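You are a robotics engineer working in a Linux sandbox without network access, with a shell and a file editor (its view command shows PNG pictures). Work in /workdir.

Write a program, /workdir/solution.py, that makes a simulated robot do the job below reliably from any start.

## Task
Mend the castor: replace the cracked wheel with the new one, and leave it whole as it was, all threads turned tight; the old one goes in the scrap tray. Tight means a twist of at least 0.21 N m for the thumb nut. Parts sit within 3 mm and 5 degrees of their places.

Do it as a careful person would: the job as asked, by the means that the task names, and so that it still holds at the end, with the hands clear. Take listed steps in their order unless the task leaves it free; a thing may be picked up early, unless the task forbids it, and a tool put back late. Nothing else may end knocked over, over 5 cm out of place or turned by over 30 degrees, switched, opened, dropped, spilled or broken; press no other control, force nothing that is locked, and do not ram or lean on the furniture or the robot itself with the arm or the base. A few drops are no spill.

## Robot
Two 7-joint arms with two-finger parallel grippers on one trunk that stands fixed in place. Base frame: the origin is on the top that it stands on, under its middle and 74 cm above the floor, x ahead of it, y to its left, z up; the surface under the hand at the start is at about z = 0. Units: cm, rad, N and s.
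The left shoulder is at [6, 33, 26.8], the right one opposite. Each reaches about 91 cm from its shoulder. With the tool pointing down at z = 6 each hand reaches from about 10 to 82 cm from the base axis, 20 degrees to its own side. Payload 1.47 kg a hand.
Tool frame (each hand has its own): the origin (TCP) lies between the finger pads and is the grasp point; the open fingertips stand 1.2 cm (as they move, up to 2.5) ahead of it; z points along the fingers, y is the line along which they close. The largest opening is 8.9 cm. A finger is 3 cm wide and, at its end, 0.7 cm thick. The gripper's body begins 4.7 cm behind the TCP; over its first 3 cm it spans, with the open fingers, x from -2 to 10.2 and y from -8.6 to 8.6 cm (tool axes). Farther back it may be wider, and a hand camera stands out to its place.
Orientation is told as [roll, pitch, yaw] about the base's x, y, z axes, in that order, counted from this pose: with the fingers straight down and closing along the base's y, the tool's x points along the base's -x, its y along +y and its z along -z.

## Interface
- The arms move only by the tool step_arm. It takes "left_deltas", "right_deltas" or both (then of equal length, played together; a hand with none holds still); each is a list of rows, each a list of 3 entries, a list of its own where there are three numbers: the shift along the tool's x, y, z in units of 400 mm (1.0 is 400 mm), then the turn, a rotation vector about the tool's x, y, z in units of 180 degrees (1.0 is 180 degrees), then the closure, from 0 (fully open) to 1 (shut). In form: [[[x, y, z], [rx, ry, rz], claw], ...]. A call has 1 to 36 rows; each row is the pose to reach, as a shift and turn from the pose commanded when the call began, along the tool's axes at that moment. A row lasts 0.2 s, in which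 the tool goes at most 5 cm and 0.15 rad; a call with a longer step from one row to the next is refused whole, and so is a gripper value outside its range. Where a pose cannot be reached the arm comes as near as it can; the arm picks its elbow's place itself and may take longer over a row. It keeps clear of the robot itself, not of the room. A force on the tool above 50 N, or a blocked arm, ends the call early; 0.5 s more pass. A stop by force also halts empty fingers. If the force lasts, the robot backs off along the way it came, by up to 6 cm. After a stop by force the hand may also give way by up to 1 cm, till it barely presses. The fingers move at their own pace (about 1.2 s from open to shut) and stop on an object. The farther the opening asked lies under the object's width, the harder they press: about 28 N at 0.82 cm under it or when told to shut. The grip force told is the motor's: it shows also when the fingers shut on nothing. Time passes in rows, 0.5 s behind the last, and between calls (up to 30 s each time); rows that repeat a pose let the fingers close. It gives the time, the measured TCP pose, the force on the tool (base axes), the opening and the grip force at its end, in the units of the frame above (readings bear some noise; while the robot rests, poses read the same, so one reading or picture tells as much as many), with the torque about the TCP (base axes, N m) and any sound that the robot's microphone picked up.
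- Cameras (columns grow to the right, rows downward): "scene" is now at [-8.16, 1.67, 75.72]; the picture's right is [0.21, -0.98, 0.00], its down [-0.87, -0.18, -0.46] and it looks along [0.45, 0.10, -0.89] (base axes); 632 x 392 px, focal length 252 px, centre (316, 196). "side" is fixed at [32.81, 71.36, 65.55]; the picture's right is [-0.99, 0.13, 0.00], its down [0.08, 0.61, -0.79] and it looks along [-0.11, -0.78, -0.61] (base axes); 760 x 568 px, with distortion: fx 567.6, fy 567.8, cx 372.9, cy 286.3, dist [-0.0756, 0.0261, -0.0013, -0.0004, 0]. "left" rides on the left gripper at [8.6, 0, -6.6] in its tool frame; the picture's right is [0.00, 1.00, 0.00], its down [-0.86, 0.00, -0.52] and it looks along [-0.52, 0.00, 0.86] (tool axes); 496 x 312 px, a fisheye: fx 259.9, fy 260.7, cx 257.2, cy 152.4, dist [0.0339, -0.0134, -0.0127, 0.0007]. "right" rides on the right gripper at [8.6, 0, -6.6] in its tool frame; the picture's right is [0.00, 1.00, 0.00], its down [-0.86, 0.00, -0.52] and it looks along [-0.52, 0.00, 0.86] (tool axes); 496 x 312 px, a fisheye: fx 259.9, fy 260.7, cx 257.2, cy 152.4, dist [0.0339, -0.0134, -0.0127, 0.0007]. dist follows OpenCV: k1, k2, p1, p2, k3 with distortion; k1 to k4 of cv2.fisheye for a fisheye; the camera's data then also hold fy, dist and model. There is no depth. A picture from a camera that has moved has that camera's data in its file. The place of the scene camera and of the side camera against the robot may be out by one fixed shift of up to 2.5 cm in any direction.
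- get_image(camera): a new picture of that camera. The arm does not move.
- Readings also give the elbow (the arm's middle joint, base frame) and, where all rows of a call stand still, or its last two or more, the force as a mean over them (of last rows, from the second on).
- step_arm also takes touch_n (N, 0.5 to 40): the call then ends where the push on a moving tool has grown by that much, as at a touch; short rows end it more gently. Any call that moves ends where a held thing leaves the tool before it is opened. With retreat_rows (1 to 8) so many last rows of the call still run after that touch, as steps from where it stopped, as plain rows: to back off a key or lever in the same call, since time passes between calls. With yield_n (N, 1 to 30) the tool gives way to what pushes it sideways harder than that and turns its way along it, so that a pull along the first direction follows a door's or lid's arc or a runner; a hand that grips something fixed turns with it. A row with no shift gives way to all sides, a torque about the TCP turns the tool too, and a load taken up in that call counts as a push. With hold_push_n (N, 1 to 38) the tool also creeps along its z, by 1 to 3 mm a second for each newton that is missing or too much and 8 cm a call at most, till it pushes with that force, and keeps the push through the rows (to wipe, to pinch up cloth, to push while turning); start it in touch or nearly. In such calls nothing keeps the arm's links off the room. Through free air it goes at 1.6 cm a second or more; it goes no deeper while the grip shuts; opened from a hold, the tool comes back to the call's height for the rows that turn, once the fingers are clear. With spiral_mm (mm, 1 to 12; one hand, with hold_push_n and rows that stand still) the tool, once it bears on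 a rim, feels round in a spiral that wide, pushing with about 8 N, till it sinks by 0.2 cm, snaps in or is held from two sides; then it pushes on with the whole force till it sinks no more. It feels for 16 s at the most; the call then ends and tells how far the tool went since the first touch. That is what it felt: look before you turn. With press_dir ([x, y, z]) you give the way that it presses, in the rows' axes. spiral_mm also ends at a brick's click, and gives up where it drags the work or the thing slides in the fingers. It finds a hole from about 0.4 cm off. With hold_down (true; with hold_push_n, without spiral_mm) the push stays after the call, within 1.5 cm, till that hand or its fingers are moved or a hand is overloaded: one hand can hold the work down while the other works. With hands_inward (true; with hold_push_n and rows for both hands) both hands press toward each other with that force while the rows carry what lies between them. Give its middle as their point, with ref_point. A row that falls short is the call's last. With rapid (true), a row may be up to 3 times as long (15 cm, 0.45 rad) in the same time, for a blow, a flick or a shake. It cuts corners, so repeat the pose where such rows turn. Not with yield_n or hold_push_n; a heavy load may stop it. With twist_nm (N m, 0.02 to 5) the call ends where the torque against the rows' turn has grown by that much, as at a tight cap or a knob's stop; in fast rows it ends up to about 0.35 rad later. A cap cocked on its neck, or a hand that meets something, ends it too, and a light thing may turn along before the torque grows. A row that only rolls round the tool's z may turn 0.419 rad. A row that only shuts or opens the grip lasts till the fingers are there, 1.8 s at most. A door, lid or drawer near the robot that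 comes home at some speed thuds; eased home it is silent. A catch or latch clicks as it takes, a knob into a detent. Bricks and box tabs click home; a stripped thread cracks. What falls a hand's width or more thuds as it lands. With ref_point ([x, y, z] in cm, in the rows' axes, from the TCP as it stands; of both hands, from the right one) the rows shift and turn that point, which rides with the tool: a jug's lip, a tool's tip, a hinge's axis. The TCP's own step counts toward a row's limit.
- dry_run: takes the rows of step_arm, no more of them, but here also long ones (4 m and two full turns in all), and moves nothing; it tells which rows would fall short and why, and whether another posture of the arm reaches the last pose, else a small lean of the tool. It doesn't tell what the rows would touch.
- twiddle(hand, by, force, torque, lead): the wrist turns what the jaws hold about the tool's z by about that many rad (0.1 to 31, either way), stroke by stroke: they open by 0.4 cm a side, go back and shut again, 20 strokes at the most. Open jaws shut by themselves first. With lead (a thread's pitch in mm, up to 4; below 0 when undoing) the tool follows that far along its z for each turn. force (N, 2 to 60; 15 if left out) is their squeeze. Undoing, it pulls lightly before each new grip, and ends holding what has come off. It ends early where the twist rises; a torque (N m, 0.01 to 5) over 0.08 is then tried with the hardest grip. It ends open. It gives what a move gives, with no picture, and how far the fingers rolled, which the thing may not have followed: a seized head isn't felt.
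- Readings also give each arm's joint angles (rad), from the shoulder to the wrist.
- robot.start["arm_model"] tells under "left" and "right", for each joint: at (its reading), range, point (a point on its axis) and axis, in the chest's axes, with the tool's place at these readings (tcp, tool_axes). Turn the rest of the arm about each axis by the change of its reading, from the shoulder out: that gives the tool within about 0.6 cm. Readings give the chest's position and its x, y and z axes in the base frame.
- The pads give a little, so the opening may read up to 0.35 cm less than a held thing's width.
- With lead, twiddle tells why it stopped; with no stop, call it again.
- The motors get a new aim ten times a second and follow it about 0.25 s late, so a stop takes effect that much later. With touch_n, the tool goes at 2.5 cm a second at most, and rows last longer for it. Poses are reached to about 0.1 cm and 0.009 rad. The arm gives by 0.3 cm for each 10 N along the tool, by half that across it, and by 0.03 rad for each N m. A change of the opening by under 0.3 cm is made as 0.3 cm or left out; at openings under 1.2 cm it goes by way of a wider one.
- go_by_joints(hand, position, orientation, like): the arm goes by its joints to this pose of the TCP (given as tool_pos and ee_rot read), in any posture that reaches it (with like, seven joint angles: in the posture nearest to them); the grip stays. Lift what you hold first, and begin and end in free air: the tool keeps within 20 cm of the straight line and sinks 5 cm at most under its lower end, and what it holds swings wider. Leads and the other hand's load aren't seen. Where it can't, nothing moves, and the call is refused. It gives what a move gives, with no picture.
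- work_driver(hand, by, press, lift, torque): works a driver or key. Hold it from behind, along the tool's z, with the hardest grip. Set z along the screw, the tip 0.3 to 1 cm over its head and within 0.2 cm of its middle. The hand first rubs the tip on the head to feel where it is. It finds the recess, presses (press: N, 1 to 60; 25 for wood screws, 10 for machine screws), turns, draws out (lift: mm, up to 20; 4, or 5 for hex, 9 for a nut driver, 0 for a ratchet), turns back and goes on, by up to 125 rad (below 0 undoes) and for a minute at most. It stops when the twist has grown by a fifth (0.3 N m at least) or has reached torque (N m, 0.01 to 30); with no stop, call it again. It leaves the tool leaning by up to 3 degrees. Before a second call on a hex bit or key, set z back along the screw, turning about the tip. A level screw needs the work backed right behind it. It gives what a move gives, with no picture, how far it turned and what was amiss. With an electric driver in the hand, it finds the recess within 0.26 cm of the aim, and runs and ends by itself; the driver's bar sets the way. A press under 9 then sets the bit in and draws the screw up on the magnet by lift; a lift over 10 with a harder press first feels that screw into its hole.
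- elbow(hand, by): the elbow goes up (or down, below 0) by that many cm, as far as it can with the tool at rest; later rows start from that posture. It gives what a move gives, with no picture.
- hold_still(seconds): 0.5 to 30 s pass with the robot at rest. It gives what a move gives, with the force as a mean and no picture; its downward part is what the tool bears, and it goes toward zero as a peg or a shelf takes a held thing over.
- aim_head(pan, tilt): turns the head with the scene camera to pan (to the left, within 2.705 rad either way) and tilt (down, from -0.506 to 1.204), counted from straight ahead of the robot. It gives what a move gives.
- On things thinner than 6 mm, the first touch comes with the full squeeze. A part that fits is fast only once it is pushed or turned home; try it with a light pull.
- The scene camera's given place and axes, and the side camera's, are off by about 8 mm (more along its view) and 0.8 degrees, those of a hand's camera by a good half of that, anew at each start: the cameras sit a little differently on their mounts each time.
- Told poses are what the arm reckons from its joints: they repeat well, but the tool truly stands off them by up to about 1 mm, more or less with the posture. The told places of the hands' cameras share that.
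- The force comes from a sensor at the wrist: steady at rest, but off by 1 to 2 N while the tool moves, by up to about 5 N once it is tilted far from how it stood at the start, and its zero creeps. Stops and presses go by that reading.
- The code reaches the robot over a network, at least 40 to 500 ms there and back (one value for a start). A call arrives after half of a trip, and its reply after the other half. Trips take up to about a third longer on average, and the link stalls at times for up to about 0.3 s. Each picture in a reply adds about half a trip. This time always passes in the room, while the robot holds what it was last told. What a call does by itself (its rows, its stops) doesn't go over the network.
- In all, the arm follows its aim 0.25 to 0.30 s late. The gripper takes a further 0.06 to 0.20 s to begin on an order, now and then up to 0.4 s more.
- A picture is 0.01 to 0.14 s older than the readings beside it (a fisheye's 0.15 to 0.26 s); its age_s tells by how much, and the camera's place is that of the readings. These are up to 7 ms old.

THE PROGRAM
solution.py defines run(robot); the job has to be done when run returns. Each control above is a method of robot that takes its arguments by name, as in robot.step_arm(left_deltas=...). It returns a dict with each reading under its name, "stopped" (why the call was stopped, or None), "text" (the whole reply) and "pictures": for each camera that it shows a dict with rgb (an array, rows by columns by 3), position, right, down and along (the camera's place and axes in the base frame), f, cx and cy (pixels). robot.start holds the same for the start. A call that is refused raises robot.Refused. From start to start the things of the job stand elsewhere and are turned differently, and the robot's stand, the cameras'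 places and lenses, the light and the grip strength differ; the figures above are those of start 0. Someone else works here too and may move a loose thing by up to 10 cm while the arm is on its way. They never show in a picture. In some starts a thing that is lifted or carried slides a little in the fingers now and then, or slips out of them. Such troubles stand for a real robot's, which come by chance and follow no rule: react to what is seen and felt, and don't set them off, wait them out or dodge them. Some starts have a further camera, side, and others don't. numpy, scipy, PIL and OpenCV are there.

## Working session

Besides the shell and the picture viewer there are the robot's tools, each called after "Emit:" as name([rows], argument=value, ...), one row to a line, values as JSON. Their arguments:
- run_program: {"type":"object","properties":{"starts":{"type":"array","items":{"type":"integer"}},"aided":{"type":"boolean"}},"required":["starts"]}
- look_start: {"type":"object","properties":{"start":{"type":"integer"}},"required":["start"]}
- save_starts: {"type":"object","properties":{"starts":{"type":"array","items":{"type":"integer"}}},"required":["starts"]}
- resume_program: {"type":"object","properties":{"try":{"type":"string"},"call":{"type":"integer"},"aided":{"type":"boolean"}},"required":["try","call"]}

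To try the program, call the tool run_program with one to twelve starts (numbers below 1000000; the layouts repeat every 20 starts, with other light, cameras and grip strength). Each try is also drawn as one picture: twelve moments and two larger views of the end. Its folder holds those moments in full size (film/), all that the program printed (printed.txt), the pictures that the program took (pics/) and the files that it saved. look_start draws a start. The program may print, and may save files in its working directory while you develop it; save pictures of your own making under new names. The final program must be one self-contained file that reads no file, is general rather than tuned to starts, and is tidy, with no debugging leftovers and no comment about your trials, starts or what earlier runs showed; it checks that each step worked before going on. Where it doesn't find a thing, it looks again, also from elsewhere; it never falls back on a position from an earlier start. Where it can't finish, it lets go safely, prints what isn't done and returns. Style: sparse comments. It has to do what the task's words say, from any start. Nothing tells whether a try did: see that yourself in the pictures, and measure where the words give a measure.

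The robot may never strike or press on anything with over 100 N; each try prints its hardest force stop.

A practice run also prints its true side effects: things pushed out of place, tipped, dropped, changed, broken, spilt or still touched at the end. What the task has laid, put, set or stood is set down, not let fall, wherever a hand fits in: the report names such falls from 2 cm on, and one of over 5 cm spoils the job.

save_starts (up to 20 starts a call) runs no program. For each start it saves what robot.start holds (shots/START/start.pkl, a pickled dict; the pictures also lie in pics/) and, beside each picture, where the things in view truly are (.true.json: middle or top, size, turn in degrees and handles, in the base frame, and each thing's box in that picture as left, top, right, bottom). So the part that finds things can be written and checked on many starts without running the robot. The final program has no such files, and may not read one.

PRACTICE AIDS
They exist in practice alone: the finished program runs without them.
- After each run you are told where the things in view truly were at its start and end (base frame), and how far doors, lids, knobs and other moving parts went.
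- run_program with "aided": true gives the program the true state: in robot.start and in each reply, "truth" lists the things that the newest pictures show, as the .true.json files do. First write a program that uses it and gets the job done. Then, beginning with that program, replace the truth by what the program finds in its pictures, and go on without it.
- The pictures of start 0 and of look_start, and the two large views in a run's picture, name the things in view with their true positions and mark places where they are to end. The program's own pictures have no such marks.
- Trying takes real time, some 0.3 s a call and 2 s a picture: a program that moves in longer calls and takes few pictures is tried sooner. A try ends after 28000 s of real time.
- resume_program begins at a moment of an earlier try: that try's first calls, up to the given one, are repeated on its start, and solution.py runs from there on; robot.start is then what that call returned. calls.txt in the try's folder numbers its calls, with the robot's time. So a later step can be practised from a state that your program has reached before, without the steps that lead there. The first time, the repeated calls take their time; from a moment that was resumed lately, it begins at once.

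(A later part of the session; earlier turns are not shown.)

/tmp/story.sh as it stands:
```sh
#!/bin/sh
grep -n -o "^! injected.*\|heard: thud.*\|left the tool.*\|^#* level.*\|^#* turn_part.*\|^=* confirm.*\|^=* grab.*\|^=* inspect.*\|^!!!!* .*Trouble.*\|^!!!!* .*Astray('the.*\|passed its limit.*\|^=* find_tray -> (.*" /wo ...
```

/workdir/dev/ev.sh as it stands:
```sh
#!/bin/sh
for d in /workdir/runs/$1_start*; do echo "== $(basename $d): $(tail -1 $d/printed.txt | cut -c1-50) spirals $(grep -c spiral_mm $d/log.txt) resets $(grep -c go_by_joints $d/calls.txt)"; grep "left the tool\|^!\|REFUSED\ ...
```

Emit:
run_program(starts=[64,65,66,67,68,69,70,71,72,73,74,75])

```text
start 64: the program ran to its end; ended at 611 s after 313 calls; force stops 0; side effects: none; picture: runs/039_start64/film.png
truly, at the start (base frame, cm): new wheel middle [32.3, -22.6, 1.8], turned -144.0 degrees; thread guard middle [32.9, 10.1, 9.6], turned -90.0 degrees; thumb nut middle [32.9, 10.1, 10.9], turned -90.0 degrees; axle cap middle [32.9, 10.1, 12.8], turned -90.0 degrees; cracked wheel middle [32.9, 10.1, 7.2], turned -90.0 degrees; castor scrap top [32.9, 40.1, 0.4], turned -90.0 degrees; leaflet middle [59.3, -2.3, 13.3], turned -82.0 degrees; scrap tray middle [32.9, 40.1, 2.0], turned -90.0 degrees
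truly, at the end (base frame, cm): new wheel middle [32.9, 10.1, 7.2], turned 172.0 degrees; thread guard middle [32.8, 10.1, 9.6], turned -126.0 degrees; thumb nut middle [32.9, 10.1, 10.9], turned -131.0 degrees; axle cap middle [32.9, 10.1, 12.8], turned -134.0 degrees; cracked wheel middle [33.1, 40.0, 2.2], turned -77.0 degrees; leaflet middle [59.3, -2.3, 13.3], turned -82.0 degrees; scrap tray middle [32.9, 40.1, 2.0], turned -90.0 degrees
The castor is mended.

start 65: the program ran to its end; ended at 994 s after 485 calls; force stops 0; side effects: none; picture: runs/039_start65/film.png
truly, at the start (base frame, cm): new wheel middle [12.0, -14.4, 1.8], turned 117.0 degrees; thread guard middle [27.9, -4.9, 9.6], turned -90.0 degrees; thumb nut middle [27.9, -4.9, 10.9], turned -90.0 degrees; axle cap middle [27.9, -4.9, 12.8], turned -90.0 degrees; cracked wheel middle [27.9, -4.9, 7.2], turned -90.0 degrees; castor scrap top [27.9, 25.1, 0.4], turned -90.0 degrees; leaflet middle [50.2, -22.9, 13.3], turned -92.0 degrees; scrap tray middle [27.9, 25.1, 2.0], turned -90.0 degrees
truly, at the end (base frame, cm): new wheel middle [27.9, -4.9, 7.2], turned -37.0 degrees; thread guard middle [28.0, -4.9, 9.6], turned 161.0 degrees; thumb nut middle [27.9, -4.9, 10.9], turned -134.0 degrees; axle cap middle [27.9, -4.9, 12.8], turned -95.0 degrees; cracked wheel middle [28.0, 24.8, 2.2], turned -84.0 degrees; castor scrap top [27.9, 25.1, 0.4], turned -90.0 degrees; leaflet middle [50.2, -22.9, 13.3], turned -92.0 degrees; scrap tray middle [27.9, 25.1, 2.0], turned -90.0 degrees
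The castor is mended.

start 66: the program ran to its end; ended at 643 s after 325 calls; force stops 0; side effects: none; picture: runs/039_start66/film.png
truly, at the start (base frame, cm): new wheel middle [36.8, -16.4, 1.8], turned -138.0 degrees; thread guard middle [32.9, 5.1, 9.6], turned -90.0 degrees; thumb nut middle [32.9, 5.1, 10.9], turned -90.0 degrees; axle cap middle [32.9, 5.1, 12.8], turned -90.0 degrees; cracked wheel middle [32.9, 5.1, 7.2], turned -90.0 degrees; castor scrap top [32.9, 35.1, 0.4], turned -90.0 degrees; leaflet middle [63.3, -12.1, 13.3], turned -90.0 degrees; scrap tray middle [32.9, 35.1, 2.0], turned -90.0 degrees
truly, at the end (base frame, cm): new wheel middle [32.9, 5.1, 7.2], turned -126.0 degrees; thread guard middle [32.9, 5.1, 9.6], turned -147.0 degrees; thumb nut middle [32.9, 5.1, 10.9], turned -46.0 degrees; axle cap middle [32.9, 5.1, 12.8], turned -68.0 degrees; cracked wheel middle [33.2, 35.3, 2.2], turned -104.0 degrees; castor scrap top [32.9, 35.1, 0.4], turned -90.0 degrees; leaflet middle [63.3, -12.1, 13.3], turned -90.0 degrees; scrap tray middle [32.9, 35.1, 2.0], turned -90.0 degrees
The castor is mended.

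start 67: the program ran to its end; ended at 627 s after 334 calls; force stops 0; side effects: none; picture: runs/039_start67/film.png
truly, at the start (base frame, cm): new wheel middle [16.1, -6.6, 1.8], turned 82.0 degrees; thread guard middle [27.9, 5.1, 9.6], turned -90.0 degrees; thumb nut middle [27.9, 5.1, 10.9], turned -90.0 degrees; axle cap middle [27.9, 5.1, 12.8], turned -90.0 degrees; cracked wheel middle [27.9, 5.1, 7.2], turned -90.0 degrees; castor scrap top [27.9, 35.1, 0.4], turned -90.0 degrees; scrap tray middle [27.9, 35.1, 2.0], turned -90.0 degrees; leaflet middle [51.1, -5.3, 13.3], turned -90.0 degrees
truly, at the end (base frame, cm): new wheel middle [27.9, 5.1, 7.2], turned -54.0 degrees; thread guard middle [27.9, 5.1, 9.6], turned 161.0 degrees; thumb nut middle [27.9, 5.1, 10.9], turned -109.0 degrees; axle cap middle [27.9, 5.1, 12.8], turned -132.0 degrees; cracked wheel middle [28.4, 35.1, 2.2], turned -54.0 degrees; castor scrap top [27.9, 35.1, 0.4], turned -90.0 degrees; leaflet middle [51.1, -5.3, 13.3], turned -90.0 degrees; scrap tray middle [27.9, 35.1, 2.0], turned -90.0 degrees
The castor is mended.

start 68: the program ran to its end; ended at 723 s after 394 calls; force stops 0; side effects: none; picture: runs/039_start68/film.png
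truly, at the start (base frame, cm): new wheel middle [30.6, -24.9, 1.8], turned 114.0 degrees; thread guard middle [32.9, -4.9, 9.6], turned -90.0 degrees; thumb nut middle [32.9, -4.9, 10.9], turned -90.0 degrees; axle cap middle [32.9, -4.9, 12.8], turned -90.0 degrees; cracked wheel middle [32.9, -4.9, 7.2], turned -90.0 degrees; castor scrap top [32.9, 25.1, 0.4], turned -90.0 degrees; leaflet middle [58.7, -6.4, 13.3], turned -88.0 degrees; scrap tray middle [32.9, 25.1, 2.0], turned -90.0 degrees
truly, at the end (base frame, cm): new wheel middle [32.9, -4.9, 7.2], turned 127.0 degrees; thread guard middle [32.9, -4.9, 9.6], turned -69.0 degrees; thumb nut middle [32.9, -4.9, 10.9], turned -16.0 degrees; axle cap middle [32.9, -4.9, 12.8], turned 44.0 degrees; cracked wheel middle [32.8, 24.7, 2.2], turned -86.0 degrees; castor scrap top [32.9, 25.1, 0.4], turned -90.0 degrees; leaflet middle [58.7, -6.4, 13.3], turned -88.0 degrees; scrap tray middle [32.9, 25.1, 2.0], turned -90.0 degrees
The castor is mended.

start 69: the program ran to its end; ended at 879 s after 482 calls; force stops 0; side effects: none; picture: runs/039_start69/film.png
truly, at the start (base frame, cm): new wheel middle [29.8, -26.0, 1.8], turned 66.0 degrees; thread guard middle [32.9, -4.9, 9.6], turned -90.0 degrees; thumb nut middle [32.9, -4.9, 10.9], turned -90.0 degrees; axle cap middle [32.9, -4.9, 12.8], turned -90.0 degrees; cracked wheel middle [32.9, -4.9, 7.2], turned -90.0 degrees; castor scrap top [32.9, 25.1, 0.4], turned -90.0 degrees; leaflet middle [59.3, -23.3, 13.3], turned -101.0 degrees; scrap tray middle [32.9, 25.1, 2.0], turned -90.0 degrees
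truly, at the end (base frame, cm): new wheel middle [32.9, -4.9, 7.2], turned 79.0 degrees; thread guard middle [32.8, -4.9, 9.6], turned -147.0 degrees; thumb nut middle [32.9, -4.9, 10.9], turned 142.0 degrees; axle cap middle [32.9, -4.9, 12.8], turned -124.0 degrees; cracked wheel middle [32.7, 24.9, 2.2], turned -86.0 degrees; castor scrap top [32.9, 25.1, 0.4], turned -90.0 degrees; leaflet middle [59.3, -23.3, 13.3], turned -101.0 degrees; scrap tray middle [32.9, 25.1, 2.0], turned -90.0 degrees
The castor is mended.

start 70: the program ran to its end; ended at 584 s after 321 calls; force stops 0; side effects: none; picture: runs/039_start70/film.png
truly, at the start (base frame, cm): new wheel middle [32.4, -10.3, 1.8], turned 144.0 degrees; thread guard middle [27.9, 5.1, 9.6], turned -90.0 degrees; thumb nut middle [27.9, 5.1, 10.9], turned -90.0 degrees; axle cap middle [27.9, 5.1, 12.8], turned -90.0 degrees; cracked wheel middle [27.9, 5.1, 7.2], turned -90.0 degrees; castor scrap top [27.9, 35.1, 0.4], turned -90.0 degrees; leaflet middle [53.2, -7.7, 13.3], turned -86.0 degrees; scrap tray middle [27.9, 35.1, 2.0], turned -90.0 degrees
truly, at the end (base frame, cm): new wheel middle [27.9, 5.2, 7.2], turned 140.0 degrees; thread guard middle [27.9, 5.1, 9.6], turned 157.0 degrees; thumb nut middle [27.9, 5.1, 10.9], turned -116.0 degrees; axle cap middle [27.9, 5.1, 12.8], turned -123.0 degrees; cracked wheel middle [28.0, 34.9, 2.2], turned -67.0 degrees; castor scrap top [27.9, 35.1, 0.4], turned -90.0 degrees; leaflet middle [53.2, -7.7, 13.3], turned -86.0 degrees; scrap tray middle [27.9, 35.1, 2.0], turned -90.0 degrees
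The castor is mended.

start 71: the program ran to its end; ended at 693 s after 320 calls; force stops 0; side effects: none; picture: runs/039_start71/film.png
truly, at the start (base frame, cm): new wheel middle [21.4, -26.7, 1.8], turned 51.0 degrees; thread guard middle [27.9, -9.9, 9.6], turned -90.0 degrees; thumb nut middle [27.9, -9.9, 10.9], turned -90.0 degrees; axle cap middle [27.9, -9.9, 12.8], turned -90.0 degrees; cracked wheel middle [27.9, -9.9, 7.2], turned -90.0 degrees; castor scrap top [27.9, 20.1, 0.4], turned -90.0 degrees; leaflet middle [55.5, -27.0, 13.3], turned -91.0 degrees; scrap tray middle [27.9, 20.1, 2.0], turned -90.0 degrees
truly, at the end (base frame, cm): new wheel middle [27.9, -9.8, 7.2], turned -15.0 degrees; thread guard middle [27.9, -9.9, 9.6], turned -141.0 degrees; thumb nut middle [27.9, -9.9, 10.9], turned -116.0 degrees; axle cap middle [27.9, -9.9, 12.8], turned -121.0 degrees; cracked wheel middle [28.1, 19.9, 2.2], turned -79.0 degrees; castor scrap top [27.9, 20.1, 0.4], turned -90.0 degrees; leaflet middle [55.5, -27.0, 13.3], turned -91.0 degrees; scrap tray middle [27.9, 20.1, 2.0], turned -90.0 degrees
The castor is mended.

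start 72: the program ran to its end; ended at 631 s after 350 calls; force stops 0; side effects: none; picture: runs/039_start72/film.png
truly, at the start (base frame, cm): new wheel middle [28.1, -27.6, 1.8], turned 8.0 degrees; thread guard middle [22.9, -4.9, 9.6], turned -90.0 degrees; thumb nut middle [22.9, -4.9, 10.9], turned -90.0 degrees; axle cap middle [22.9, -4.9, 12.8], turned -90.0 degrees; cracked wheel middle [22.9, -4.9, 7.2], turned -90.0 degrees; castor scrap top [22.9, 25.1, 0.4], turned -90.0 degrees; leaflet middle [52.2, -21.2, 13.3], turned -94.0 degrees; scrap tray middle [22.9, 25.1, 2.0], turned -90.0 degrees
truly, at the end (base frame, cm): new wheel middle [22.9, -4.9, 7.2], turned 76.0 degrees; thread guard middle [22.9, -5.0, 9.6], turned -123.0 degrees; thumb nut middle [22.9, -4.9, 10.9], turned -19.0 degrees; axle cap middle [22.9, -4.9, 12.8], turned -91.0 degrees; cracked wheel middle [22.8, 24.8, 2.2], turned -83.0 degrees; castor scrap top [22.9, 25.1, 0.4], turned -90.0 degrees; leaflet middle [52.2, -21.2, 13.3], turned -94.0 degrees; scrap tray middle [22.9, 25.1, 2.0], turned -90.0 degrees
The castor is mended.

start 73: the program ran to its end; ended at 695 s after 358 calls; force stops 0; side effects: none; picture: runs/039_start73/film.png
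truly, at the start (base frame, cm): new wheel middle [37.4, -20.1, 1.8], turned -107.0 degrees; thread guard middle [32.9, -4.9, 9.6], turned -90.0 degrees; thumb nut middle [32.9, -4.9, 10.9], turned -90.0 degrees; axle cap middle [32.9, -4.9, 12.8], turned -90.0 degrees; cracked wheel middle [32.9, -4.9, 7.2], turned -90.0 degrees; castor scrap top [32.9, 25.1, 0.4], turned -90.0 degrees; leaflet middle [60.9, -20.4, 13.3], turned -88.0 degrees; scrap tray middle [32.9, 25.1, 2.0], turned -90.0 degrees
truly, at the end (base frame, cm): new wheel middle [32.9, -4.9, 7.2], turned -110.0 degrees; thread guard middle [32.9, -4.9, 9.6], turned -136.0 degrees; thumb nut middle [32.9, -4.9, 10.9], turned -42.0 degrees; axle cap middle [32.9, -4.9, 12.8], turned -78.0 degrees; cracked wheel middle [33.2, 25.2, 2.2], turned -89.0 degrees; castor scrap top [32.9, 25.1, 0.4], turned -90.0 degrees; leaflet middle [60.9, -20.4, 13.3], turned -88.0 degrees; scrap tray middle [32.9, 25.1, 2.0], turned -90.0 degrees
The castor is mended.

start 74: the program ran to its end; ended at 605 s after 323 calls; force stops 0; side effects: none; picture: runs/039_start74/film.png
truly, at the start (base frame, cm): new wheel middle [13.1, -17.5, 1.8], turned 173.0 degrees; thread guard middle [32.9, 5.1, 9.6], turned -90.0 degrees; thumb nut middle [32.9, 5.1, 10.9], turned -90.0 degrees; axle cap middle [32.9, 5.1, 12.8], turned -90.0 degrees; cracked wheel middle [32.9, 5.1, 7.2], turned -90.0 degrees; castor scrap top [32.9, 35.1, 0.4], turned -90.0 degrees; leaflet middle [53.8, -0.2, 13.3], turned -91.0 degrees; scrap tray middle [32.9, 35.1, 2.0], turned -90.0 degrees
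truly, at the end (base frame, cm): new wheel middle [32.9, 5.1, 7.2], turned 63.0 degrees; thread guard middle [32.9, 5.1, 9.6], turned -146.0 degrees; thumb nut middle [32.9, 5.1, 10.9], turned -133.0 degrees; axle cap middle [32.9, 5.1, 12.8], turned -149.0 degrees; cracked wheel middle [33.2, 34.9, 2.2], turned -74.0 degrees; castor scrap top [32.9, 35.1, 0.4], turned -90.0 degrees; leaflet middle [53.8, -0.2, 13.3], turned -91.0 degrees; scrap tray middle [32.9, 35.1, 2.0], turned -90.0 degrees
The castor is mended.

start 75: the program ran to its end; ended at 1004 s after 619 calls; force stops 0; side effects: none; picture: runs/039_start75/film.png
truly, at the start (base frame, cm): new wheel middle [20.7, -32.1, 1.8], turned 143.0 degrees; thread guard middle [27.9, 0.1, 9.6], turned -90.0 degrees; thumb nut middle [27.9, 0.1, 10.9], turned -90.0 degrees; axle cap middle [27.9, 0.1, 12.8], turned -90.0 degrees; cracked wheel middle [27.9, 0.1, 7.2], turned -90.0 degrees; castor scrap top [27.9, 30.1, 0.4], turned -90.0 degrees; leaflet middle [55.7, -6.0, 13.3], turned -88.0 degrees; scrap tray middle [27.9, 30.1, 2.0], turned -90.0 degrees
truly, at the end (base frame, cm): new wheel middle [27.9, 0.1, 7.2], turned 74.0 degrees; thread guard middle [27.9, 0.0, 9.6], turned -164.0 degrees; thumb nut middle [27.9, 0.1, 10.9], turned 150.0 degrees; axle cap middle [27.9, 0.1, 12.8], turned -78.0 degrees; cracked wheel middle [28.1, 30.1, 2.2], turned -98.0 degrees; castor scrap top [28.0, 30.1, 0.4], turned -90.0 degrees; leaflet middle [55.7, -6.0, 13.3], turned -88.0 degrees; scrap tray middle [28.0, 30.1, 2.0], turned -90.0 degrees
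The castor is mended.
```

```bash
cd /workdir; dev/ev.sh 039; for s in 65 68 69 73 75; do echo "== $s"; /tmp/story.sh 039_start$s; done; for d in runs/039_*; do grep -B1 "= tighten -> True" $d/log.txt | grep -o "Mz=[^ ]*" | tr '\n' ' '; done
```

```text
== 039_start64: The castor is mended. spirals 3 resets 2
== 039_start65: The castor is mended. spirals 1 resets 3
  [125] t=251 n=14 p=[38.28, 7.43, 6.25] gap=0.0  heard: thud | : the held thing left the tool 
  [211] t=436 n=29 p=[15.51, -3.91, 6.87] gap=0.0  : the held thing left the tool 
  [321] t=668 n=25 p=[39.95, 13.62, 4.35] gap=0.0  : the held thing left the tool 
== 039_start66: The castor is mended. spirals 1 resets 2
== 039_start67: The castor is mended. spirals 0 resets 2
== 039_start68: The castor is mended. spirals 3 resets 3
== 039_start69: The castor is mended. spirals 0 resets 3
  [123] t=220 n=17 p=[51.68, 14.67, 5.67] gap=0.0  : the held thing left the tool 
== 039_start70: The castor is mended. spirals 3 resets 2
== 039_start71: The castor is mended. spirals 2 resets 2
== 039_start72: The castor is mended. spirals 2 resets 2
!!!! pick Astray('the new wheel is not as it was left')
!!! take Astray('the new wheel is not as it was left')
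== 039_start73: The castor is mended. spirals 2 resets 2
== 039_start74: The castor is mended. spirals 1 resets 2
== 039_start75: The castor is mended. spirals 1 resets 3
  [120] t=199 n=7 p=[27.95, 0.12, 15.94] gap=0.0 {'touch_n': 12} : the held thing left the tool 
  [262] t=444 n=15 p=[32.78, -11.02, 6.18] gap=0.0  : the held thing left the tool 
  [412] t=679 n=6 p=[52.14, 44.14, 5.36] gap=0.0  : the held thing left the tool 
== 65
185:heard: thud | stopped in row 9 (left hand): the held thing left the tool 
186:!!! set_down Astray('the nut left the fingers')
224:confirm -> ([36.14  5.29],0.30,[0. 0. 1.])
244:inspect -> ([36.16  5.39],[0. 0. 1.])
300:find_tray -> (view)
325:find_tray -> (view)
348:left the tool 
349:!!! set_down Astray('the new wheel left the fingers')
391:confirm -> ([ 12.54 -12.49],0.25,[-0.02 -0.01  1.  ])
531:left the tool 
532:!!! slide_on Astray('the nut left the fingers')
570:confirm -> ([43.8  21.88],0.00,[0. 0. 1.])
590:inspect -> ([43.76 21.95],[0. 0. 1.])
== 68
100:inspect -> ([18.41  5.28],[-0.87  0.5   0.  ])
101:turn_part cap [18.41  5.28] [-0.87  0.5   0.  ]
136:inspect -> ([49.05 29.02],[1. 0. 0.])
137:turn_part cap [49.05 29.02] [1. 0. 0.]
176:inspect -> ([52.28 28.97],[0. 0. 1.])
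301:find_tray -> (view)
328:find_tray -> (view)
== 69
183:left the tool 
184:!!! set_down Astray('the nut left the fingers')
222:confirm -> ([49.35  3.87],-0.60,[0. 0. 1.])
242:inspect -> ([49.29  3.94],[-0. -0. -1.])
257:grab -> True
284:inspect -> ([52.07 10.94],[-0. -0. -1.])
285:turn_part nut [52.07 10.94] [-0. -0. -1.]
319:inspect -> ([47.72 26.26],[-0.97  0.26  0.  ])
320:turn_part nut [47.72 26.26] [-0.97  0.26  0.  ]
354:inspect -> ([49.03 25.87],[1. 0. 0.])
355:turn_part nut [49.03 25.87] [1. 0. 0.]
389:inspect -> ([51.9  26.11],[0. 0. 1.])
451:find_tray -> (view)
478:find_tray -> (view)
== 73
207:inspect -> ([51.99 16.95],[0. 0. 1.])
235:find_tray -> (view)
260:find_tray -> (view)
== 75
178:left the tool 
179:!!!!!! lift_off Astray('the nut left the fingers')
180:!!!!! unscrew Astray('the nut left the fingers')
181:!!!! take_off Astray('the nut left the fingers')
182:!!! take Astray('the nut left the fingers')
220:confirm -> ([27.88  0.16],11.15,[0. 0. 1.])
234:grab -> False
269:confirm -> ([27.86  0.14],11.15,[0. 0. 1.])
282:grab -> True
320:find_tray -> (view)
345:find_tray -> (view)
438:left the tool 
439:!!! slide_on Astray('the nut left the fingers')
477:confirm -> ([ 39.01 -15.36],-0.30,[0. 0. 1.])
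497:inspect -> ([ 38.94 -15.36],[-0. -0. -1.])
513:grab -> True
545:inspect -> ([46.05 28.98],[-0. -0. -1.])
546:turn_part nut [46.05 28.98] [-0. -0. -1.]
579:inspect -> ([52.18 38.  ],[-0. -0. -1.])
580:turn_part nut [52.18 38.  ] [-0. -0. -1.]
614:inspect -> ([42.03 43.62],[-0.97 -0.26  0.  ])
615:turn_part nut [42.03 43.62] [-0.97 -0.26  0.  ]
648:inspect -> ([45.9  43.93],[0.87 0.5  0.  ])
649:turn_part nut [45.9  43.93] [0.87 0.5  0.  ]
661:left the tool 
662:!!!!!!! turn_part Astray('the nut left the fingers')
663:!!!!!! stand_up Astray('the nut left the fingers')
664:!!!!! recover_small Astray('the nut left the fingers')
665:!!!! retrieve Astray('the nut left the fingers')
666:!!! take Astray('the nut left the fingers')
704:confirm -> ([53.56 43.27],0.30,[0. 0. 1.])
724:inspect -> ([53.32 43.23],[0.97 0.26 0.  ])
738:grab -> True
765:inspect -> ([49.02 43.87],[0.97 0.26 0.  ])
766:turn_part nut [49.02 43.87] [0.97 0.26 0.  ]
800:inspect -> ([52.01 44.12],[0. 0. 1.])
Mz=0.45 Mz=0.33 Mz=0.36 Mz=0.39 Mz=0.33 Mz=0.35 Mz=0.35 Mz=0.34 Mz=0.37 Mz=0.37 Mz=0.36 Mz=0.36 
```

Emit:
run_program(starts=[76,77,78,79,80,81,82,83,84,85,86,87])

```text
start 76: the program ran to its end; ended at 695 s after 318 calls; force stops 0; side effects: none; picture: runs/040_start76/film.png
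truly, at the start (base frame, cm): new wheel middle [28.8, -25.8, 1.8], turned -156.0 degrees; thread guard middle [27.9, 0.1, 9.6], turned -90.0 degrees; thumb nut middle [27.9, 0.1, 10.9], turned -90.0 degrees; axle cap middle [27.9, 0.1, 12.8], turned -90.0 degrees; cracked wheel middle [27.9, 0.1, 7.2], turned -90.0 degrees; castor scrap top [27.9, 30.1, 0.4], turned -90.0 degrees; leaflet middle [54.2, -11.7, 13.3], turned -90.0 degrees; scrap tray middle [27.9, 30.1, 2.0], turned -90.0 degrees
truly, at the end (base frame, cm): new wheel middle [27.9, 0.1, 7.2], turned -145.0 degrees; thread guard middle [27.9, 0.1, 9.6], turned -158.0 degrees; thumb nut middle [27.9, 0.1, 10.9], turned -79.0 degrees; axle cap middle [27.9, 0.1, 12.8], turned -80.0 degrees; cracked wheel middle [28.1, 30.0, 2.2], turned -98.0 degrees; castor scrap top [27.9, 30.1, 0.4], turned -90.0 degrees; leaflet middle [54.2, -11.7, 13.3], turned -90.0 degrees; scrap tray middle [27.9, 30.1, 2.0], turned -90.0 degrees
The castor is mended.

start 77: the program ran to its end; ended at 595 s after 337 calls; force stops 0; side effects: none; picture: runs/040_start77/film.png
truly, at the start (base frame, cm): new wheel middle [27.7, -23.5, 1.8], turned -149.0 degrees; thread guard middle [32.9, 0.1, 9.6], turned -90.0 degrees; thumb nut middle [32.9, 0.1, 10.9], turned -90.0 degrees; axle cap middle [32.9, 0.1, 12.8], turned -90.0 degrees; cracked wheel middle [32.9, 0.1, 7.2], turned -90.0 degrees; castor scrap top [32.9, 30.1, 0.4], turned -90.0 degrees; leaflet middle [58.0, -17.0, 13.3], turned -89.0 degrees; scrap tray middle [32.9, 30.1, 2.0], turned -90.0 degrees
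truly, at the end (base frame, cm): new wheel middle [32.9, 0.2, 7.2], turned 173.0 degrees; thread guard middle [32.9, 0.0, 9.6], turned 157.0 degrees; thumb nut middle [32.9, 0.1, 10.9], turned -71.0 degrees; axle cap middle [32.9, 0.1, 12.8], turned -102.0 degrees; cracked wheel middle [33.3, 29.9, 2.2], turned -91.0 degrees; castor scrap top [32.9, 30.1, 0.4], turned -90.0 degrees; leaflet middle [58.0, -17.0, 13.3], turned -89.0 degrees; scrap tray middle [32.9, 30.1, 2.0], turned -90.0 degrees
The castor is mended.

start 78: the program ran to its end; ended at 661 s after 331 calls; force stops 0; side effects: none; picture: runs/040_start78/film.png
truly, at the start (base frame, cm): new wheel middle [32.2, -25.8, 1.8], turned -115.0 degrees; thread guard middle [27.9, -9.9, 9.6], turned -90.0 degrees; thumb nut middle [27.9, -9.9, 10.9], turned -90.0 degrees; axle cap middle [27.9, -9.9, 12.8], turned -90.0 degrees; cracked wheel middle [27.9, -9.9, 7.2], turned -90.0 degrees; castor scrap top [27.9, 20.1, 0.4], turned -90.0 degrees; leaflet middle [52.5, -16.5, 13.3], turned -92.0 degrees; scrap tray middle [27.9, 20.1, 2.0], turned -90.0 degrees
truly, at the end (base frame, cm): new wheel middle [27.9, -9.9, 7.2], turned -99.0 degrees; thread guard middle [27.9, -9.9, 9.6], turned 168.0 degrees; thumb nut middle [27.9, -9.9, 10.9], turned -128.0 degrees; axle cap middle [27.9, -9.9, 12.8], turned 171.0 degrees; cracked wheel middle [28.0, 19.9, 2.2], turned -91.0 degrees; castor scrap top [27.9, 20.1, 0.4], turned -90.0 degrees; leaflet middle [52.5, -16.5, 13.3], turned -92.0 degrees; scrap tray middle [27.9, 20.1, 2.0], turned -90.0 degrees
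The castor is mended.

start 79: the program ran to its end; ended at 588 s after 322 calls; force stops 0; side effects: none; picture: runs/040_start79/film.png
truly, at the start (base frame, cm): new wheel middle [28.4, -5.8, 1.8], turned -103.0 degrees; thread guard middle [22.9, 10.1, 9.6], turned -90.0 degrees; thumb nut middle [22.9, 10.1, 10.9], turned -90.0 degrees; axle cap middle [22.9, 10.1, 12.8], turned -90.0 degrees; cracked wheel middle [22.9, 10.1, 7.2], turned -90.0 degrees; castor scrap top [22.9, 40.1, 0.4], turned -90.0 degrees; leaflet middle [49.4, -2.5, 13.3], turned -84.0 degrees; scrap tray middle [22.9, 40.1, 2.0], turned -90.0 degrees
truly, at the end (base frame, cm): new wheel middle [22.9, 10.1, 7.2], turned -88.0 degrees; thread guard middle [22.9, 10.1, 9.6], turned 158.0 degrees; thumb nut middle [22.9, 10.1, 10.9], turned -5.0 degrees; axle cap middle [22.9, 10.1, 12.8], turned -94.0 degrees; cracked wheel middle [23.3, 39.7, 2.2], turned -95.0 degrees; castor scrap top [22.9, 40.2, 0.4], turned -90.0 degrees; leaflet middle [49.4, -2.5, 13.3], turned -84.0 degrees; scrap tray middle [22.9, 40.2, 2.0], turned -90.0 degrees
The castor is mended.

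start 80: the program ran to its end; ended at 658 s after 358 calls; force stops 0; side effects: none; picture: runs/040_start80/film.png
truly, at the start (base frame, cm): new wheel middle [30.7, -20.8, 1.8], turned 149.0 degrees; thread guard middle [32.9, -4.9, 9.6], turned -90.0 degrees; thumb nut middle [32.9, -4.9, 10.9], turned -90.0 degrees; axle cap middle [32.9, -4.9, 12.8], turned -90.0 degrees; cracked wheel middle [32.9, -4.9, 7.2], turned -90.0 degrees; castor scrap top [32.9, 25.1, 0.4], turned -90.0 degrees; scrap tray middle [32.9, 25.1, 2.0], turned -90.0 degrees; leaflet middle [55.0, -25.1, 13.3], turned -80.0 degrees
truly, at the end (base frame, cm): new wheel middle [32.9, -4.9, 7.2], turned 103.0 degrees; thread guard middle [32.9, -4.9, 9.6], turned -81.0 degrees; thumb nut middle [32.9, -4.9, 10.9], turned -100.0 degrees; axle cap middle [32.9, -4.9, 12.8], turned -123.0 degrees; cracked wheel middle [32.8, 24.7, 2.2], turned -86.0 degrees; castor scrap top [32.9, 25.1, 0.4], turned -90.0 degrees; leaflet middle [55.0, -25.1, 13.3], turned -80.0 degrees; scrap tray middle [32.9, 25.1, 2.0], turned -90.0 degrees
The castor is mended.

start 81: the program crashed; ended at 767 s after 450 calls; force stops 0; side effects: none; picture: runs/040_start81/film.png
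truly, at the start (base frame, cm): new wheel middle [42.8, -23.0, 1.8], turned -162.0 degrees; thread guard middle [32.9, -4.9, 9.6], turned -90.0 degrees; thumb nut middle [32.9, -4.9, 10.9], turned -90.0 degrees; axle cap middle [32.9, -4.9, 12.8], turned -90.0 degrees; cracked wheel middle [32.9, -4.9, 7.2], turned -90.0 degrees; castor scrap top [32.9, 25.1, 0.4], turned -90.0 degrees; scrap tray middle [32.9, 25.1, 2.0], turned -90.0 degrees; leaflet middle [62.4, -17.5, 13.3], turned -90.0 degrees
truly, at the end (base frame, cm): new wheel middle [32.9, -4.9, 7.2], turned -159.0 degrees; thread guard middle [33.0, -4.9, 9.6], turned -125.0 degrees; thumb nut middle [32.9, -4.9, 10.9], turned -19.0 degrees; axle cap middle [14.2, -29.0, 0.9], turned -65.0 degrees; cracked wheel middle [32.8, 24.8, 2.2], turned -87.0 degrees; castor scrap top [32.9, 25.1, 0.4], turned -90.0 degrees
Stopped: a pose is out of reach. Not done: press on the cap.
Traceback (most recent call last):
  File "solution.py", line 1428, in run
    try: _run(Proxy(robot))
         ~~~~^^^^^^^^^^^^^^
  File "solution.py", line 1368, in run
    job.clear_away()
    ~~~~~~~~~~~~~~^^
  File "solution.py", line 1415, in g
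    try: v = fn(self, *a, **k)
             ~~^^^^^^^^^^^^^^^
  File "solution.py", line 1347, in clear_away
    arm.height(max(arm.pos[2], 34))
    ~~~~~~~~~~^^^^^^^^^^^^^^^^^^^^^
  File "solution.py", line 242, in height
    return self.go(at(self.pos, z, self.yaw, self.tilt), **options)
           ~~~~~~~^^^^^^^^^^^^^^^^^^^^^^^^^^^^^^^^^^^^^^^^^^^^^^^^^
  File "solution.py", line 238, in go
    return self.follow([self.unwound(pose)], **options)
           ~~~~~~~~~~~^^^^^^^^^^^^^^^^^^^^^^^^^^^^^^^^^
  File "solution.py", line 234, in follow
    raise Cramped('a pose is out of reach')
<run_path>.Cramped: a pose is out of reach

start 82: the program ran to its end; ended at 589 s after 323 calls; force stops 0; side effects: none; picture: runs/040_start82/film.png
truly, at the start (base frame, cm): new wheel middle [33.2, -20.5, 1.8], turned -167.0 degrees; thread guard middle [27.9, -4.9, 9.6], turned -90.0 degrees; thumb nut middle [27.9, -4.9, 10.9], turned -90.0 degrees; axle cap middle [27.9, -4.9, 12.8], turned -90.0 degrees; cracked wheel middle [27.9, -4.9, 7.2], turned -90.0 degrees; castor scrap top [27.9, 25.1, 0.4], turned -90.0 degrees; leaflet middle [56.4, -15.3, 13.3], turned -96.0 degrees; scrap tray middle [27.9, 25.1, 2.0], turned -90.0 degrees
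truly, at the end (base frame, cm): new wheel middle [28.0, -4.9, 7.2], turned -129.0 degrees; thread guard middle [28.0, -4.9, 9.6], turned -158.0 degrees; thumb nut middle [27.9, -4.9, 10.9], turned -46.0 degrees; axle cap middle [27.9, -4.9, 12.8], turned -134.0 degrees; cracked wheel middle [27.9, 24.8, 2.2], turned -27.0 degrees; castor scrap top [27.9, 25.1, 0.4], turned -90.0 degrees; leaflet middle [56.4, -15.3, 13.3], turned -96.0 degrees; scrap tray middle [27.9, 25.1, 2.0], turned -90.0 degrees
The castor is mended.

start 83: the program ran to its end; ended at 678 s after 364 calls; force stops 0; side effects: none; picture: runs/040_start83/film.png
truly, at the start (base frame, cm): new wheel middle [31.2, -38.5, 1.8], turned -40.0 degrees; thread guard middle [32.9, -4.9, 9.6], turned -90.0 degrees; thumb nut middle [32.9, -4.9, 10.9], turned -90.0 degrees; axle cap middle [32.9, -4.9, 12.8], turned -90.0 degrees; cracked wheel middle [32.9, -4.9, 7.2], turned -90.0 degrees; castor scrap top [32.9, 25.1, 0.4], turned -90.0 degrees; leaflet middle [55.2, -29.2, 13.3], turned -90.0 degrees; scrap tray middle [32.9, 25.1, 2.0], turned -90.0 degrees
truly, at the end (base frame, cm): new wheel middle [32.9, -4.9, 7.2], turned -157.0 degrees; thread guard middle [32.9, -4.9, 9.6], turned 172.0 degrees; thumb nut middle [32.9, -4.9, 10.9], turned -90.0 degrees; axle cap middle [32.9, -4.9, 12.8], turned -142.0 degrees; cracked wheel middle [32.8, 24.7, 2.2], turned -85.0 degrees; castor scrap top [32.9, 25.1, 0.4], turned -90.0 degrees; leaflet middle [55.2, -29.2, 13.3], turned -90.0 degrees; scrap tray middle [32.9, 25.1, 2.0], turned -90.0 degrees
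The castor is mended.

start 84: the program ran to its end; ended at 678 s after 330 calls; force stops 0; side effects: none; picture: runs/040_start84/film.png
truly, at the start (base frame, cm): new wheel middle [32.2, -22.6, 1.8], turned -144.0 degrees; thread guard middle [32.9, 10.1, 9.6], turned -90.0 degrees; thumb nut middle [32.9, 10.1, 10.9], turned -90.0 degrees; axle cap middle [32.9, 10.1, 12.8], turned -90.0 degrees; cracked wheel middle [32.9, 10.1, 7.2], turned -90.0 degrees; castor scrap top [32.9, 40.1, 0.4], turned -90.0 degrees; leaflet middle [59.3, -2.4, 13.3], turned -82.0 degrees; scrap tray middle [32.9, 40.1, 2.0], turned -90.0 degrees
truly, at the end (base frame, cm): new wheel middle [32.9, 10.2, 7.2], turned -176.0 degrees; thread guard middle [32.9, 10.1, 9.6], turned -113.0 degrees; thumb nut middle [32.9, 10.1, 10.9], turned -107.0 degrees; axle cap middle [32.9, 10.1, 12.8], turned -139.0 degrees; cracked wheel middle [33.2, 40.0, 2.2], turned -94.0 degrees; castor scrap top [32.9, 40.1, 0.4], turned -90.0 degrees; leaflet middle [59.3, -2.4, 13.3], turned -82.0 degrees; scrap tray middle [32.9, 40.1, 2.0], turned -90.0 degrees
The castor is mended.

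start 85: the program ran to its end; ended at 642 s after 326 calls; force stops 0; side effects: none; picture: runs/040_start85/film.png
truly, at the start (base frame, cm): new wheel middle [12.0, -14.4, 1.8], turned 117.0 degrees; thread guard middle [27.9, -4.9, 9.6], turned -90.0 degrees; thumb nut middle [27.9, -4.9, 10.9], turned -90.0 degrees; axle cap middle [27.9, -4.9, 12.8], turned -90.0 degrees; cracked wheel middle [27.9, -4.9, 7.2], turned -90.0 degrees; castor scrap top [27.9, 25.1, 0.4], turned -90.0 degrees; leaflet middle [50.2, -22.9, 13.3], turned -92.0 degrees; scrap tray middle [27.9, 25.1, 2.0], turned -90.0 degrees
truly, at the end (base frame, cm): new wheel middle [27.9, -4.9, 7.2], turned -175.0 degrees; thread guard middle [27.9, -4.9, 9.6], turned 157.0 degrees; thumb nut middle [27.9, -4.9, 10.9], turned -81.0 degrees; axle cap middle [27.9, -4.9, 12.8], turned -113.0 degrees; cracked wheel middle [28.1, 24.7, 2.2], turned -84.0 degrees; castor scrap top [27.9, 25.1, 0.4], turned -90.0 degrees; leaflet middle [50.2, -22.9, 13.3], turned -92.0 degrees; scrap tray middle [27.9, 25.1, 2.0], turned -90.0 degrees
The castor is mended.

start 86: the program ran to its end; ended at 597 s after 342 calls; force stops 0; side effects: none; picture: runs/040_start86/film.png
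truly, at the start (base frame, cm): new wheel middle [36.8, -16.4, 1.8], turned -138.0 degrees; thread guard middle [32.9, 5.1, 9.6], turned -90.0 degrees; thumb nut middle [32.9, 5.1, 10.9], turned -90.0 degrees; axle cap middle [32.9, 5.1, 12.8], turned -90.0 degrees; cracked wheel middle [32.9, 5.1, 7.2], turned -90.0 degrees; castor scrap top [32.9, 35.1, 0.4], turned -90.0 degrees; scrap tray middle [32.9, 35.1, 2.0], turned -90.0 degrees; leaflet middle [63.3, -12.1, 13.3], turned -90.0 degrees
truly, at the end (base frame, cm): new wheel middle [32.8, 5.1, 7.2], turned -126.0 degrees; thread guard middle [32.9, 5.1, 9.6], turned -125.0 degrees; thumb nut middle [32.9, 5.1, 10.9], turned -41.0 degrees; axle cap middle [32.9, 5.1, 12.8], turned -68.0 degrees; cracked wheel middle [33.3, 34.8, 2.2], turned -85.0 degrees; castor scrap top [33.0, 35.1, 0.4], turned -90.0 degrees; leaflet middle [63.3, -12.1, 13.3], turned -90.0 degrees; scrap tray middle [33.0, 35.1, 2.0], turned -90.0 degrees
The castor is mended.

start 87: the program ran to its end; ended at 757 s after 392 calls; force stops 0; side effects: none; picture: runs/040_start87/film.png
truly, at the start (base frame, cm): new wheel middle [16.1, -6.6, 1.8], turned 82.0 degrees; thread guard middle [27.9, 5.1, 9.6], turned -90.0 degrees; thumb nut middle [27.9, 5.1, 10.9], turned -90.0 degrees; axle cap middle [27.9, 5.1, 12.8], turned -90.0 degrees; cracked wheel middle [27.9, 5.1, 7.2], turned -90.0 degrees; castor scrap top [27.9, 35.1, 0.4], turned -90.0 degrees; scrap tray middle [27.9, 35.1, 2.0], turned -90.0 degrees; leaflet middle [51.1, -5.3, 13.3], turned -90.0 degrees
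truly, at the end (base frame, cm): new wheel middle [27.9, 5.2, 7.2], turned -29.0 degrees; thread guard middle [27.8, 5.1, 9.6], turned 161.0 degrees; thumb nut middle [27.9, 5.1, 10.9], turned 178.0 degrees; axle cap middle [27.9, 5.1, 12.8], turned -128.0 degrees; cracked wheel middle [28.4, 34.8, 2.2], turned -55.0 degrees; castor scrap top [27.9, 35.1, 0.4], turned -90.0 degrees; leaflet middle [51.1, -5.3, 13.3], turned -90.0 degrees; scrap tray middle [27.9, 35.1, 2.0], turned -90.0 degrees
The castor is mended.
```

```bash
cd /workdir; dev/ev.sh 040 160; /tmp/story.sh 040_start81; tail -75 runs/040_start81/log.txt | head -60 | cut -c1-260
```

```text
== 040_start76: The castor is mended. spirals 3 resets 2
== 040_start77: The castor is mended. spirals 1 resets 2
== 040_start78: The castor is mended. spirals 4 resets 3
== 040_start79: The castor is mended. spirals 1 resets 3
  [150] t=260 n=17 p=[22.97, 25.69, 22.95] gap=5.6  left hand out of reach, approached as far as the arm can: row 6 (row 6: the arm would meet the robot's body;
== 040_start80: The castor is mended. spirals 3 resets 2
!!!! pick Astray('the guard is not as it was left')
!!! take Astray('the guard is not as it was left')
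== 040_start81: <run_path>.Cramped: a pose is out of reach spirals 0 resets 3
  [114] t=212 n=14 p=[34.43, -13.06, 11.6] gap=0.0  heard: thud | : the held thing left the tool 
!!!! pick Astray('the cap is not as it was left')
!!! take Astray('the cap is not as it was left')
  [376] t=669 n=4 p=[25.06, -22.31, 4.67] gap=0.0  : the held thing left the tool 
  [448] t=764 n=19 p=[15.32, -28.38, 4.76] gap=4.41 {'touch_n': 4} left hand out of reach, approached as far as the arm can: row 14 (row 14: the arm would meet 
!!!!!! grab Cramped('a pose is out of reach')
!!!!! recover_small Cramped('a pose is out of reach')
!!!! retrieve Cramped('a pose is out of reach')
!!! take Cramped('a pose is out of reach')
!! carry Cramped('a pose is out of reach')
! fit Cramped('a pose is out of reach')
  [450] t=767 n=10 p=[15.37, -28.4, 26.66] gap=6.93  left hand out of reach, approached as far as the arm can: row 8 (row 8: the arm would meet the other arm; s
! clear_away Cramped('a pose is out of reach')
== 040_start82: The castor is mended. spirals 2 resets 2
== 040_start83: The castor is mended. spirals 0 resets 2
== 040_start84: The castor is mended. spirals 2 resets 2
== 040_start85: The castor is mended. spirals 2 resets 3
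== 040_start86: The castor is mended. spirals 1 resets 2
== 040_start87: The castor is mended. spirals 3 resets 3
  [52] t=94 n=12 p=[25.01, -21.94, 4.29] gap=0.0  : the held thing left the tool 
174:heard: thud | stopped in row 5 (left hand): the held thing left the tool 
175:!!! set_down Astray('the nut left the fingers')
213:confirm -> ([ 25.21 -26.16],0.00,[0. 0. 1.])
233:inspect -> ([ 25.19 -26.16],[0. 0. 1.])
292:find_tray -> (view)
318:find_tray -> (view)
527:!!!! pick Astray('the cap is not as it was left')
528:!!! take Astray('the cap is not as it was left')
568:confirm -> ([ 15.75 -29.14],0.00,[0. 0. 1.])
590:inspect -> ([ 15.86 -29.24],[-0. -0. -1.])
604:grab -> True
608:left the tool 
609:!!!!!! set_down Astray('the cap left the fingers')
610:!!!!! recover_small Astray('the cap left the fingers')
611:!!!! retrieve Astray('the cap left the fingers')
612:!!! take Astray('the cap left the fingers')
660:confirm -> ([ 13.89 -28.92],0.00,[0. 0. 1.])
699:inspect -> ([ 14.01 -29.09],[0.97 0.26 0.  ])
  [419] dry every row is in reach
  [420] t=715 n=15 p=[17.7, -24.3, 27.78] r=[0.002, -0.002, 2.565] F=[0.1, 0.3, -0.2] Mz=0.0 gap=8.88 j7=1.044 j3=0.922 j5=-0.421 ez=50.38  
  [421] pic 53 
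  [422] dry left hand would fall short: row 5, 6, 7, 8, 9, 10, 11, 12 (row 5: the arm would meet the other arm; short by 0.0 cm and 0.122 rad; another p
  [423] dry left hand would fall short: row 5, 6, 7, 8, 9, 10, 11, 12, 13, 14, 15, 16, 17, 18, 19, 20, 21, 22, 23, 24 (row 5: the arm would meet the oth
  [424] dry every row is in reach
  [425] t=719 n=16 p=[21.71, -19.67, 4.02] r=[0.002, 0.0, -2.063] F=[-0.1, 0.1, -0.2] Mz=0.0 gap=8.88 j7=2.621 j3=0.492 j5=-0.391 ez=48.7  
  [426] pic 54 
  [427] dry every row is in reach
  [428] t=723 n=14 p=[21.58, -19.71, 4.0] r=[0.0, 0.004, 2.648] F=[-0.1, 0.2, -0.1] Mz=0.01 gap=8.88 j7=1.22 j3=0.787 j5=-0.661 ez=46.77  
  [429] pic 55 
  [430] dry every row is in reach
  [431] t=727 n=14 p=[21.53, -19.69, 3.96] r=[0.0, -0.004, 1.068] F=[-0.1, 0.1, -0.1] Mz=0.01 gap=8.88 j7=-0.222 j3=1.031 j5=-0.909 ez=43.59  
  [432] pic 56 
  [433] dry every row is in reach
  [434] t=731 n=14 p=[21.6, -19.68, 4.01] r=[-0.001, 0.0, -0.504] F=[0.0, 0.1, -0.1] Mz=0.0 gap=8.88 j7=-1.71 j3=1.211 j5=-1.101 ez=40.0  
######## go_home
  [435] t=736 n=22 p=[32.53, 19.67, 33.91] r=[0.0, -0.002, 2.461] F=[-0.1, 0.0, 0.0] Mz=0.0 gap=8.88 j7=0.358 j3=2.487 j5=-0.492 ez=48.49  
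  [436] t=737 n=3 p=[33.99, 24.97, 38.04] r=[0.005, 0.003, 2.864] F=[-0.1, 0.3, -0.1] Mz=0.0 gap=8.88 j7=0.576 j3=2.531 j5=-0.459 ez=49.01  
  [437] t=738 n=1 p=[34.0, 24.94, 38.0] r=[-0.002, -0.002, 2.862] F=[0.2, -0.1, -0.2] Mz=0.01 gap=8.88 j7=0.574 j3=2.531 j5=-0.461 ez=49.2  
  [438] t=742 n=0 p=[33.97, 25.02, 37.99] r=[0.002, 0.002, 2.862] F=[0.0, 0.1, 0.0] Mz=0.0 gap=8.88 j7=-0.005 j3=0.003 j5=0.003 ez=53.81 {'hand': 'left', 'position': [34.0, 25.0, 38.0], 'orientation': [0.0, 0.0, 2.863], 'like': [0.28, -0.6, 0.0, 2.12, 0.0, 1.6
  [439] t=747 n=22 p=[23.08, -14.31, 8.02] r=[0.003, 0.0, -0.099] F=[-0.2, -0.1, -0.5] Mz=0.0 gap=8.88 j7=-1.916 j3=0.295 j5=-0.141 ez=52.9  
  [440] t=749 n=5 p=[21.62, -19.71, 3.98] r=[-0.002, -0.001, -0.503] F=[0.1, 0.1, -0.1] Mz=-0.01 gap=8.88 j7=-2.196 j3=0.316 j5=-0.246 ez=49.31  
  [441] pic 57 
======= views_round -> (view,view,view,view,view,view)
####### sweep (view,view,view,view,view,view) cap [ 13.89 -28.92] 5 0.10 (-0.30,0.00,0.30,0.00)
======= sweep -> ([ 13.89 -28.97],-0.30,1.03)
====== inspect -> ([ 14.01 -29.09],[0.97 0.26 0.  ])
###### tilting_place cap [ 14.01 -29.09] -0.36
  [442] dry every row is in reach
====== tilting_place -> [ 25. -22.]
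###### grab cap [ 14.01 -29.09] 0.00
####### grips cap [ 14.01 -29.09] 0.00 [0. 0. 1.]
  [443] dry left hand would fall short: row 7, 8, 9, 10, 11, 12, 13, 14, 15, 16, 17, 18, 19, 20, 21, 22, 23, 24, 25, 26, 27, 28, 29, 30, 31, 32, 33, 34,
  [444] dry left hand would fall short: row 6, 7, 8, 9, 10, 11, 12, 13, 14, 15, 16, 17, 18, 19, 20, 21, 22, 23, 24 (row 6: the arm would meet the other 
  [445] dry every row is in reach
======= grips -> ([ 14.46 -28.83   3.21   3.66  -0.55])
####### approach cap [ 14.46 -28.83   3.21   3.66  -0.55] 0
  [446] t=756 n=22 p=[21.55, -19.68, 3.98] r=[0.0, 0.0, 2.455] F=[0.1, 0.2, 0.1] Mz=0.0 gap=4.41 j7=0.471 j3=-0.243 j5=0.187 ez=49.4  
  [447] t=760 n=16 p=[16.98, -27.41, 7.92] r=[-0.005, -0.55, -2.618] F=[-0.1, -0.3, 0.0] Mz=-0.03 gap=4.41 j7=1.203 j3=-0.175 j5=0.848 ez=47.6  
======= approach -> True
  [448] t=764 n=19 p=[15.32, -28.38, 4.76] r=[0.005, -0.552, -2.623] F=[-0.1, -0.2, 0.3] Mz=-0.02 gap=4.41 j7=1.18 j3=-0.14 j5=0.885 ez=46.1 {'touch_n': 4} left hand out of reach, approached as far as the arm can: row 14 (row 14: the arm would meet the robot's
!!!!!! grab Cramped('a pose is out of reach')
!!!!! recover_small Cramped('a pose is out of reach')
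!!!! retrieve Cramped('a pose is out of reach')
!!! take Cramped('a pose is out of reach')
!! carry Cramped('a pose is out of reach')
! fit Cramped('a pose is out of reach')
# clear_away
  [449] t=765 n=1 p=[15.33, -28.37, 4.75] r=[0.005, -0.552, -2.622] F=[-0.1, -0.2, 0.3] Mz=-0.02 gap=6.93 j7=1.18 j3=-0.14 j5=0.885 ez=46.1  
  [450] t=767 n=10 p=[15.37, -28.4, 26.66] r=[-0.005, -0.55, -2.616] F=[-0.1, -0.1, 0.5] Mz=-0.02 gap=6.93 j7=1.508 j3=-0.22 j5=0.675 ez=51.5  left hand out of reach, approached as far as the arm can: row 8 (row 8: the arm would meet the other arm; short by 1.
! clear_away Cramped('a pose is out of reach')
Traceback (most recent call last):
  File "solution.py", line 1428, in run
    try: _run(Proxy(robot))
         ~~~~^^^^^^^^^^^^^^
  File "solution.py", line 1368, in run
    job.clear_away()
    ~~~~~~~~~~~~~~^^
  File "solution.py", line 1415, in g
```

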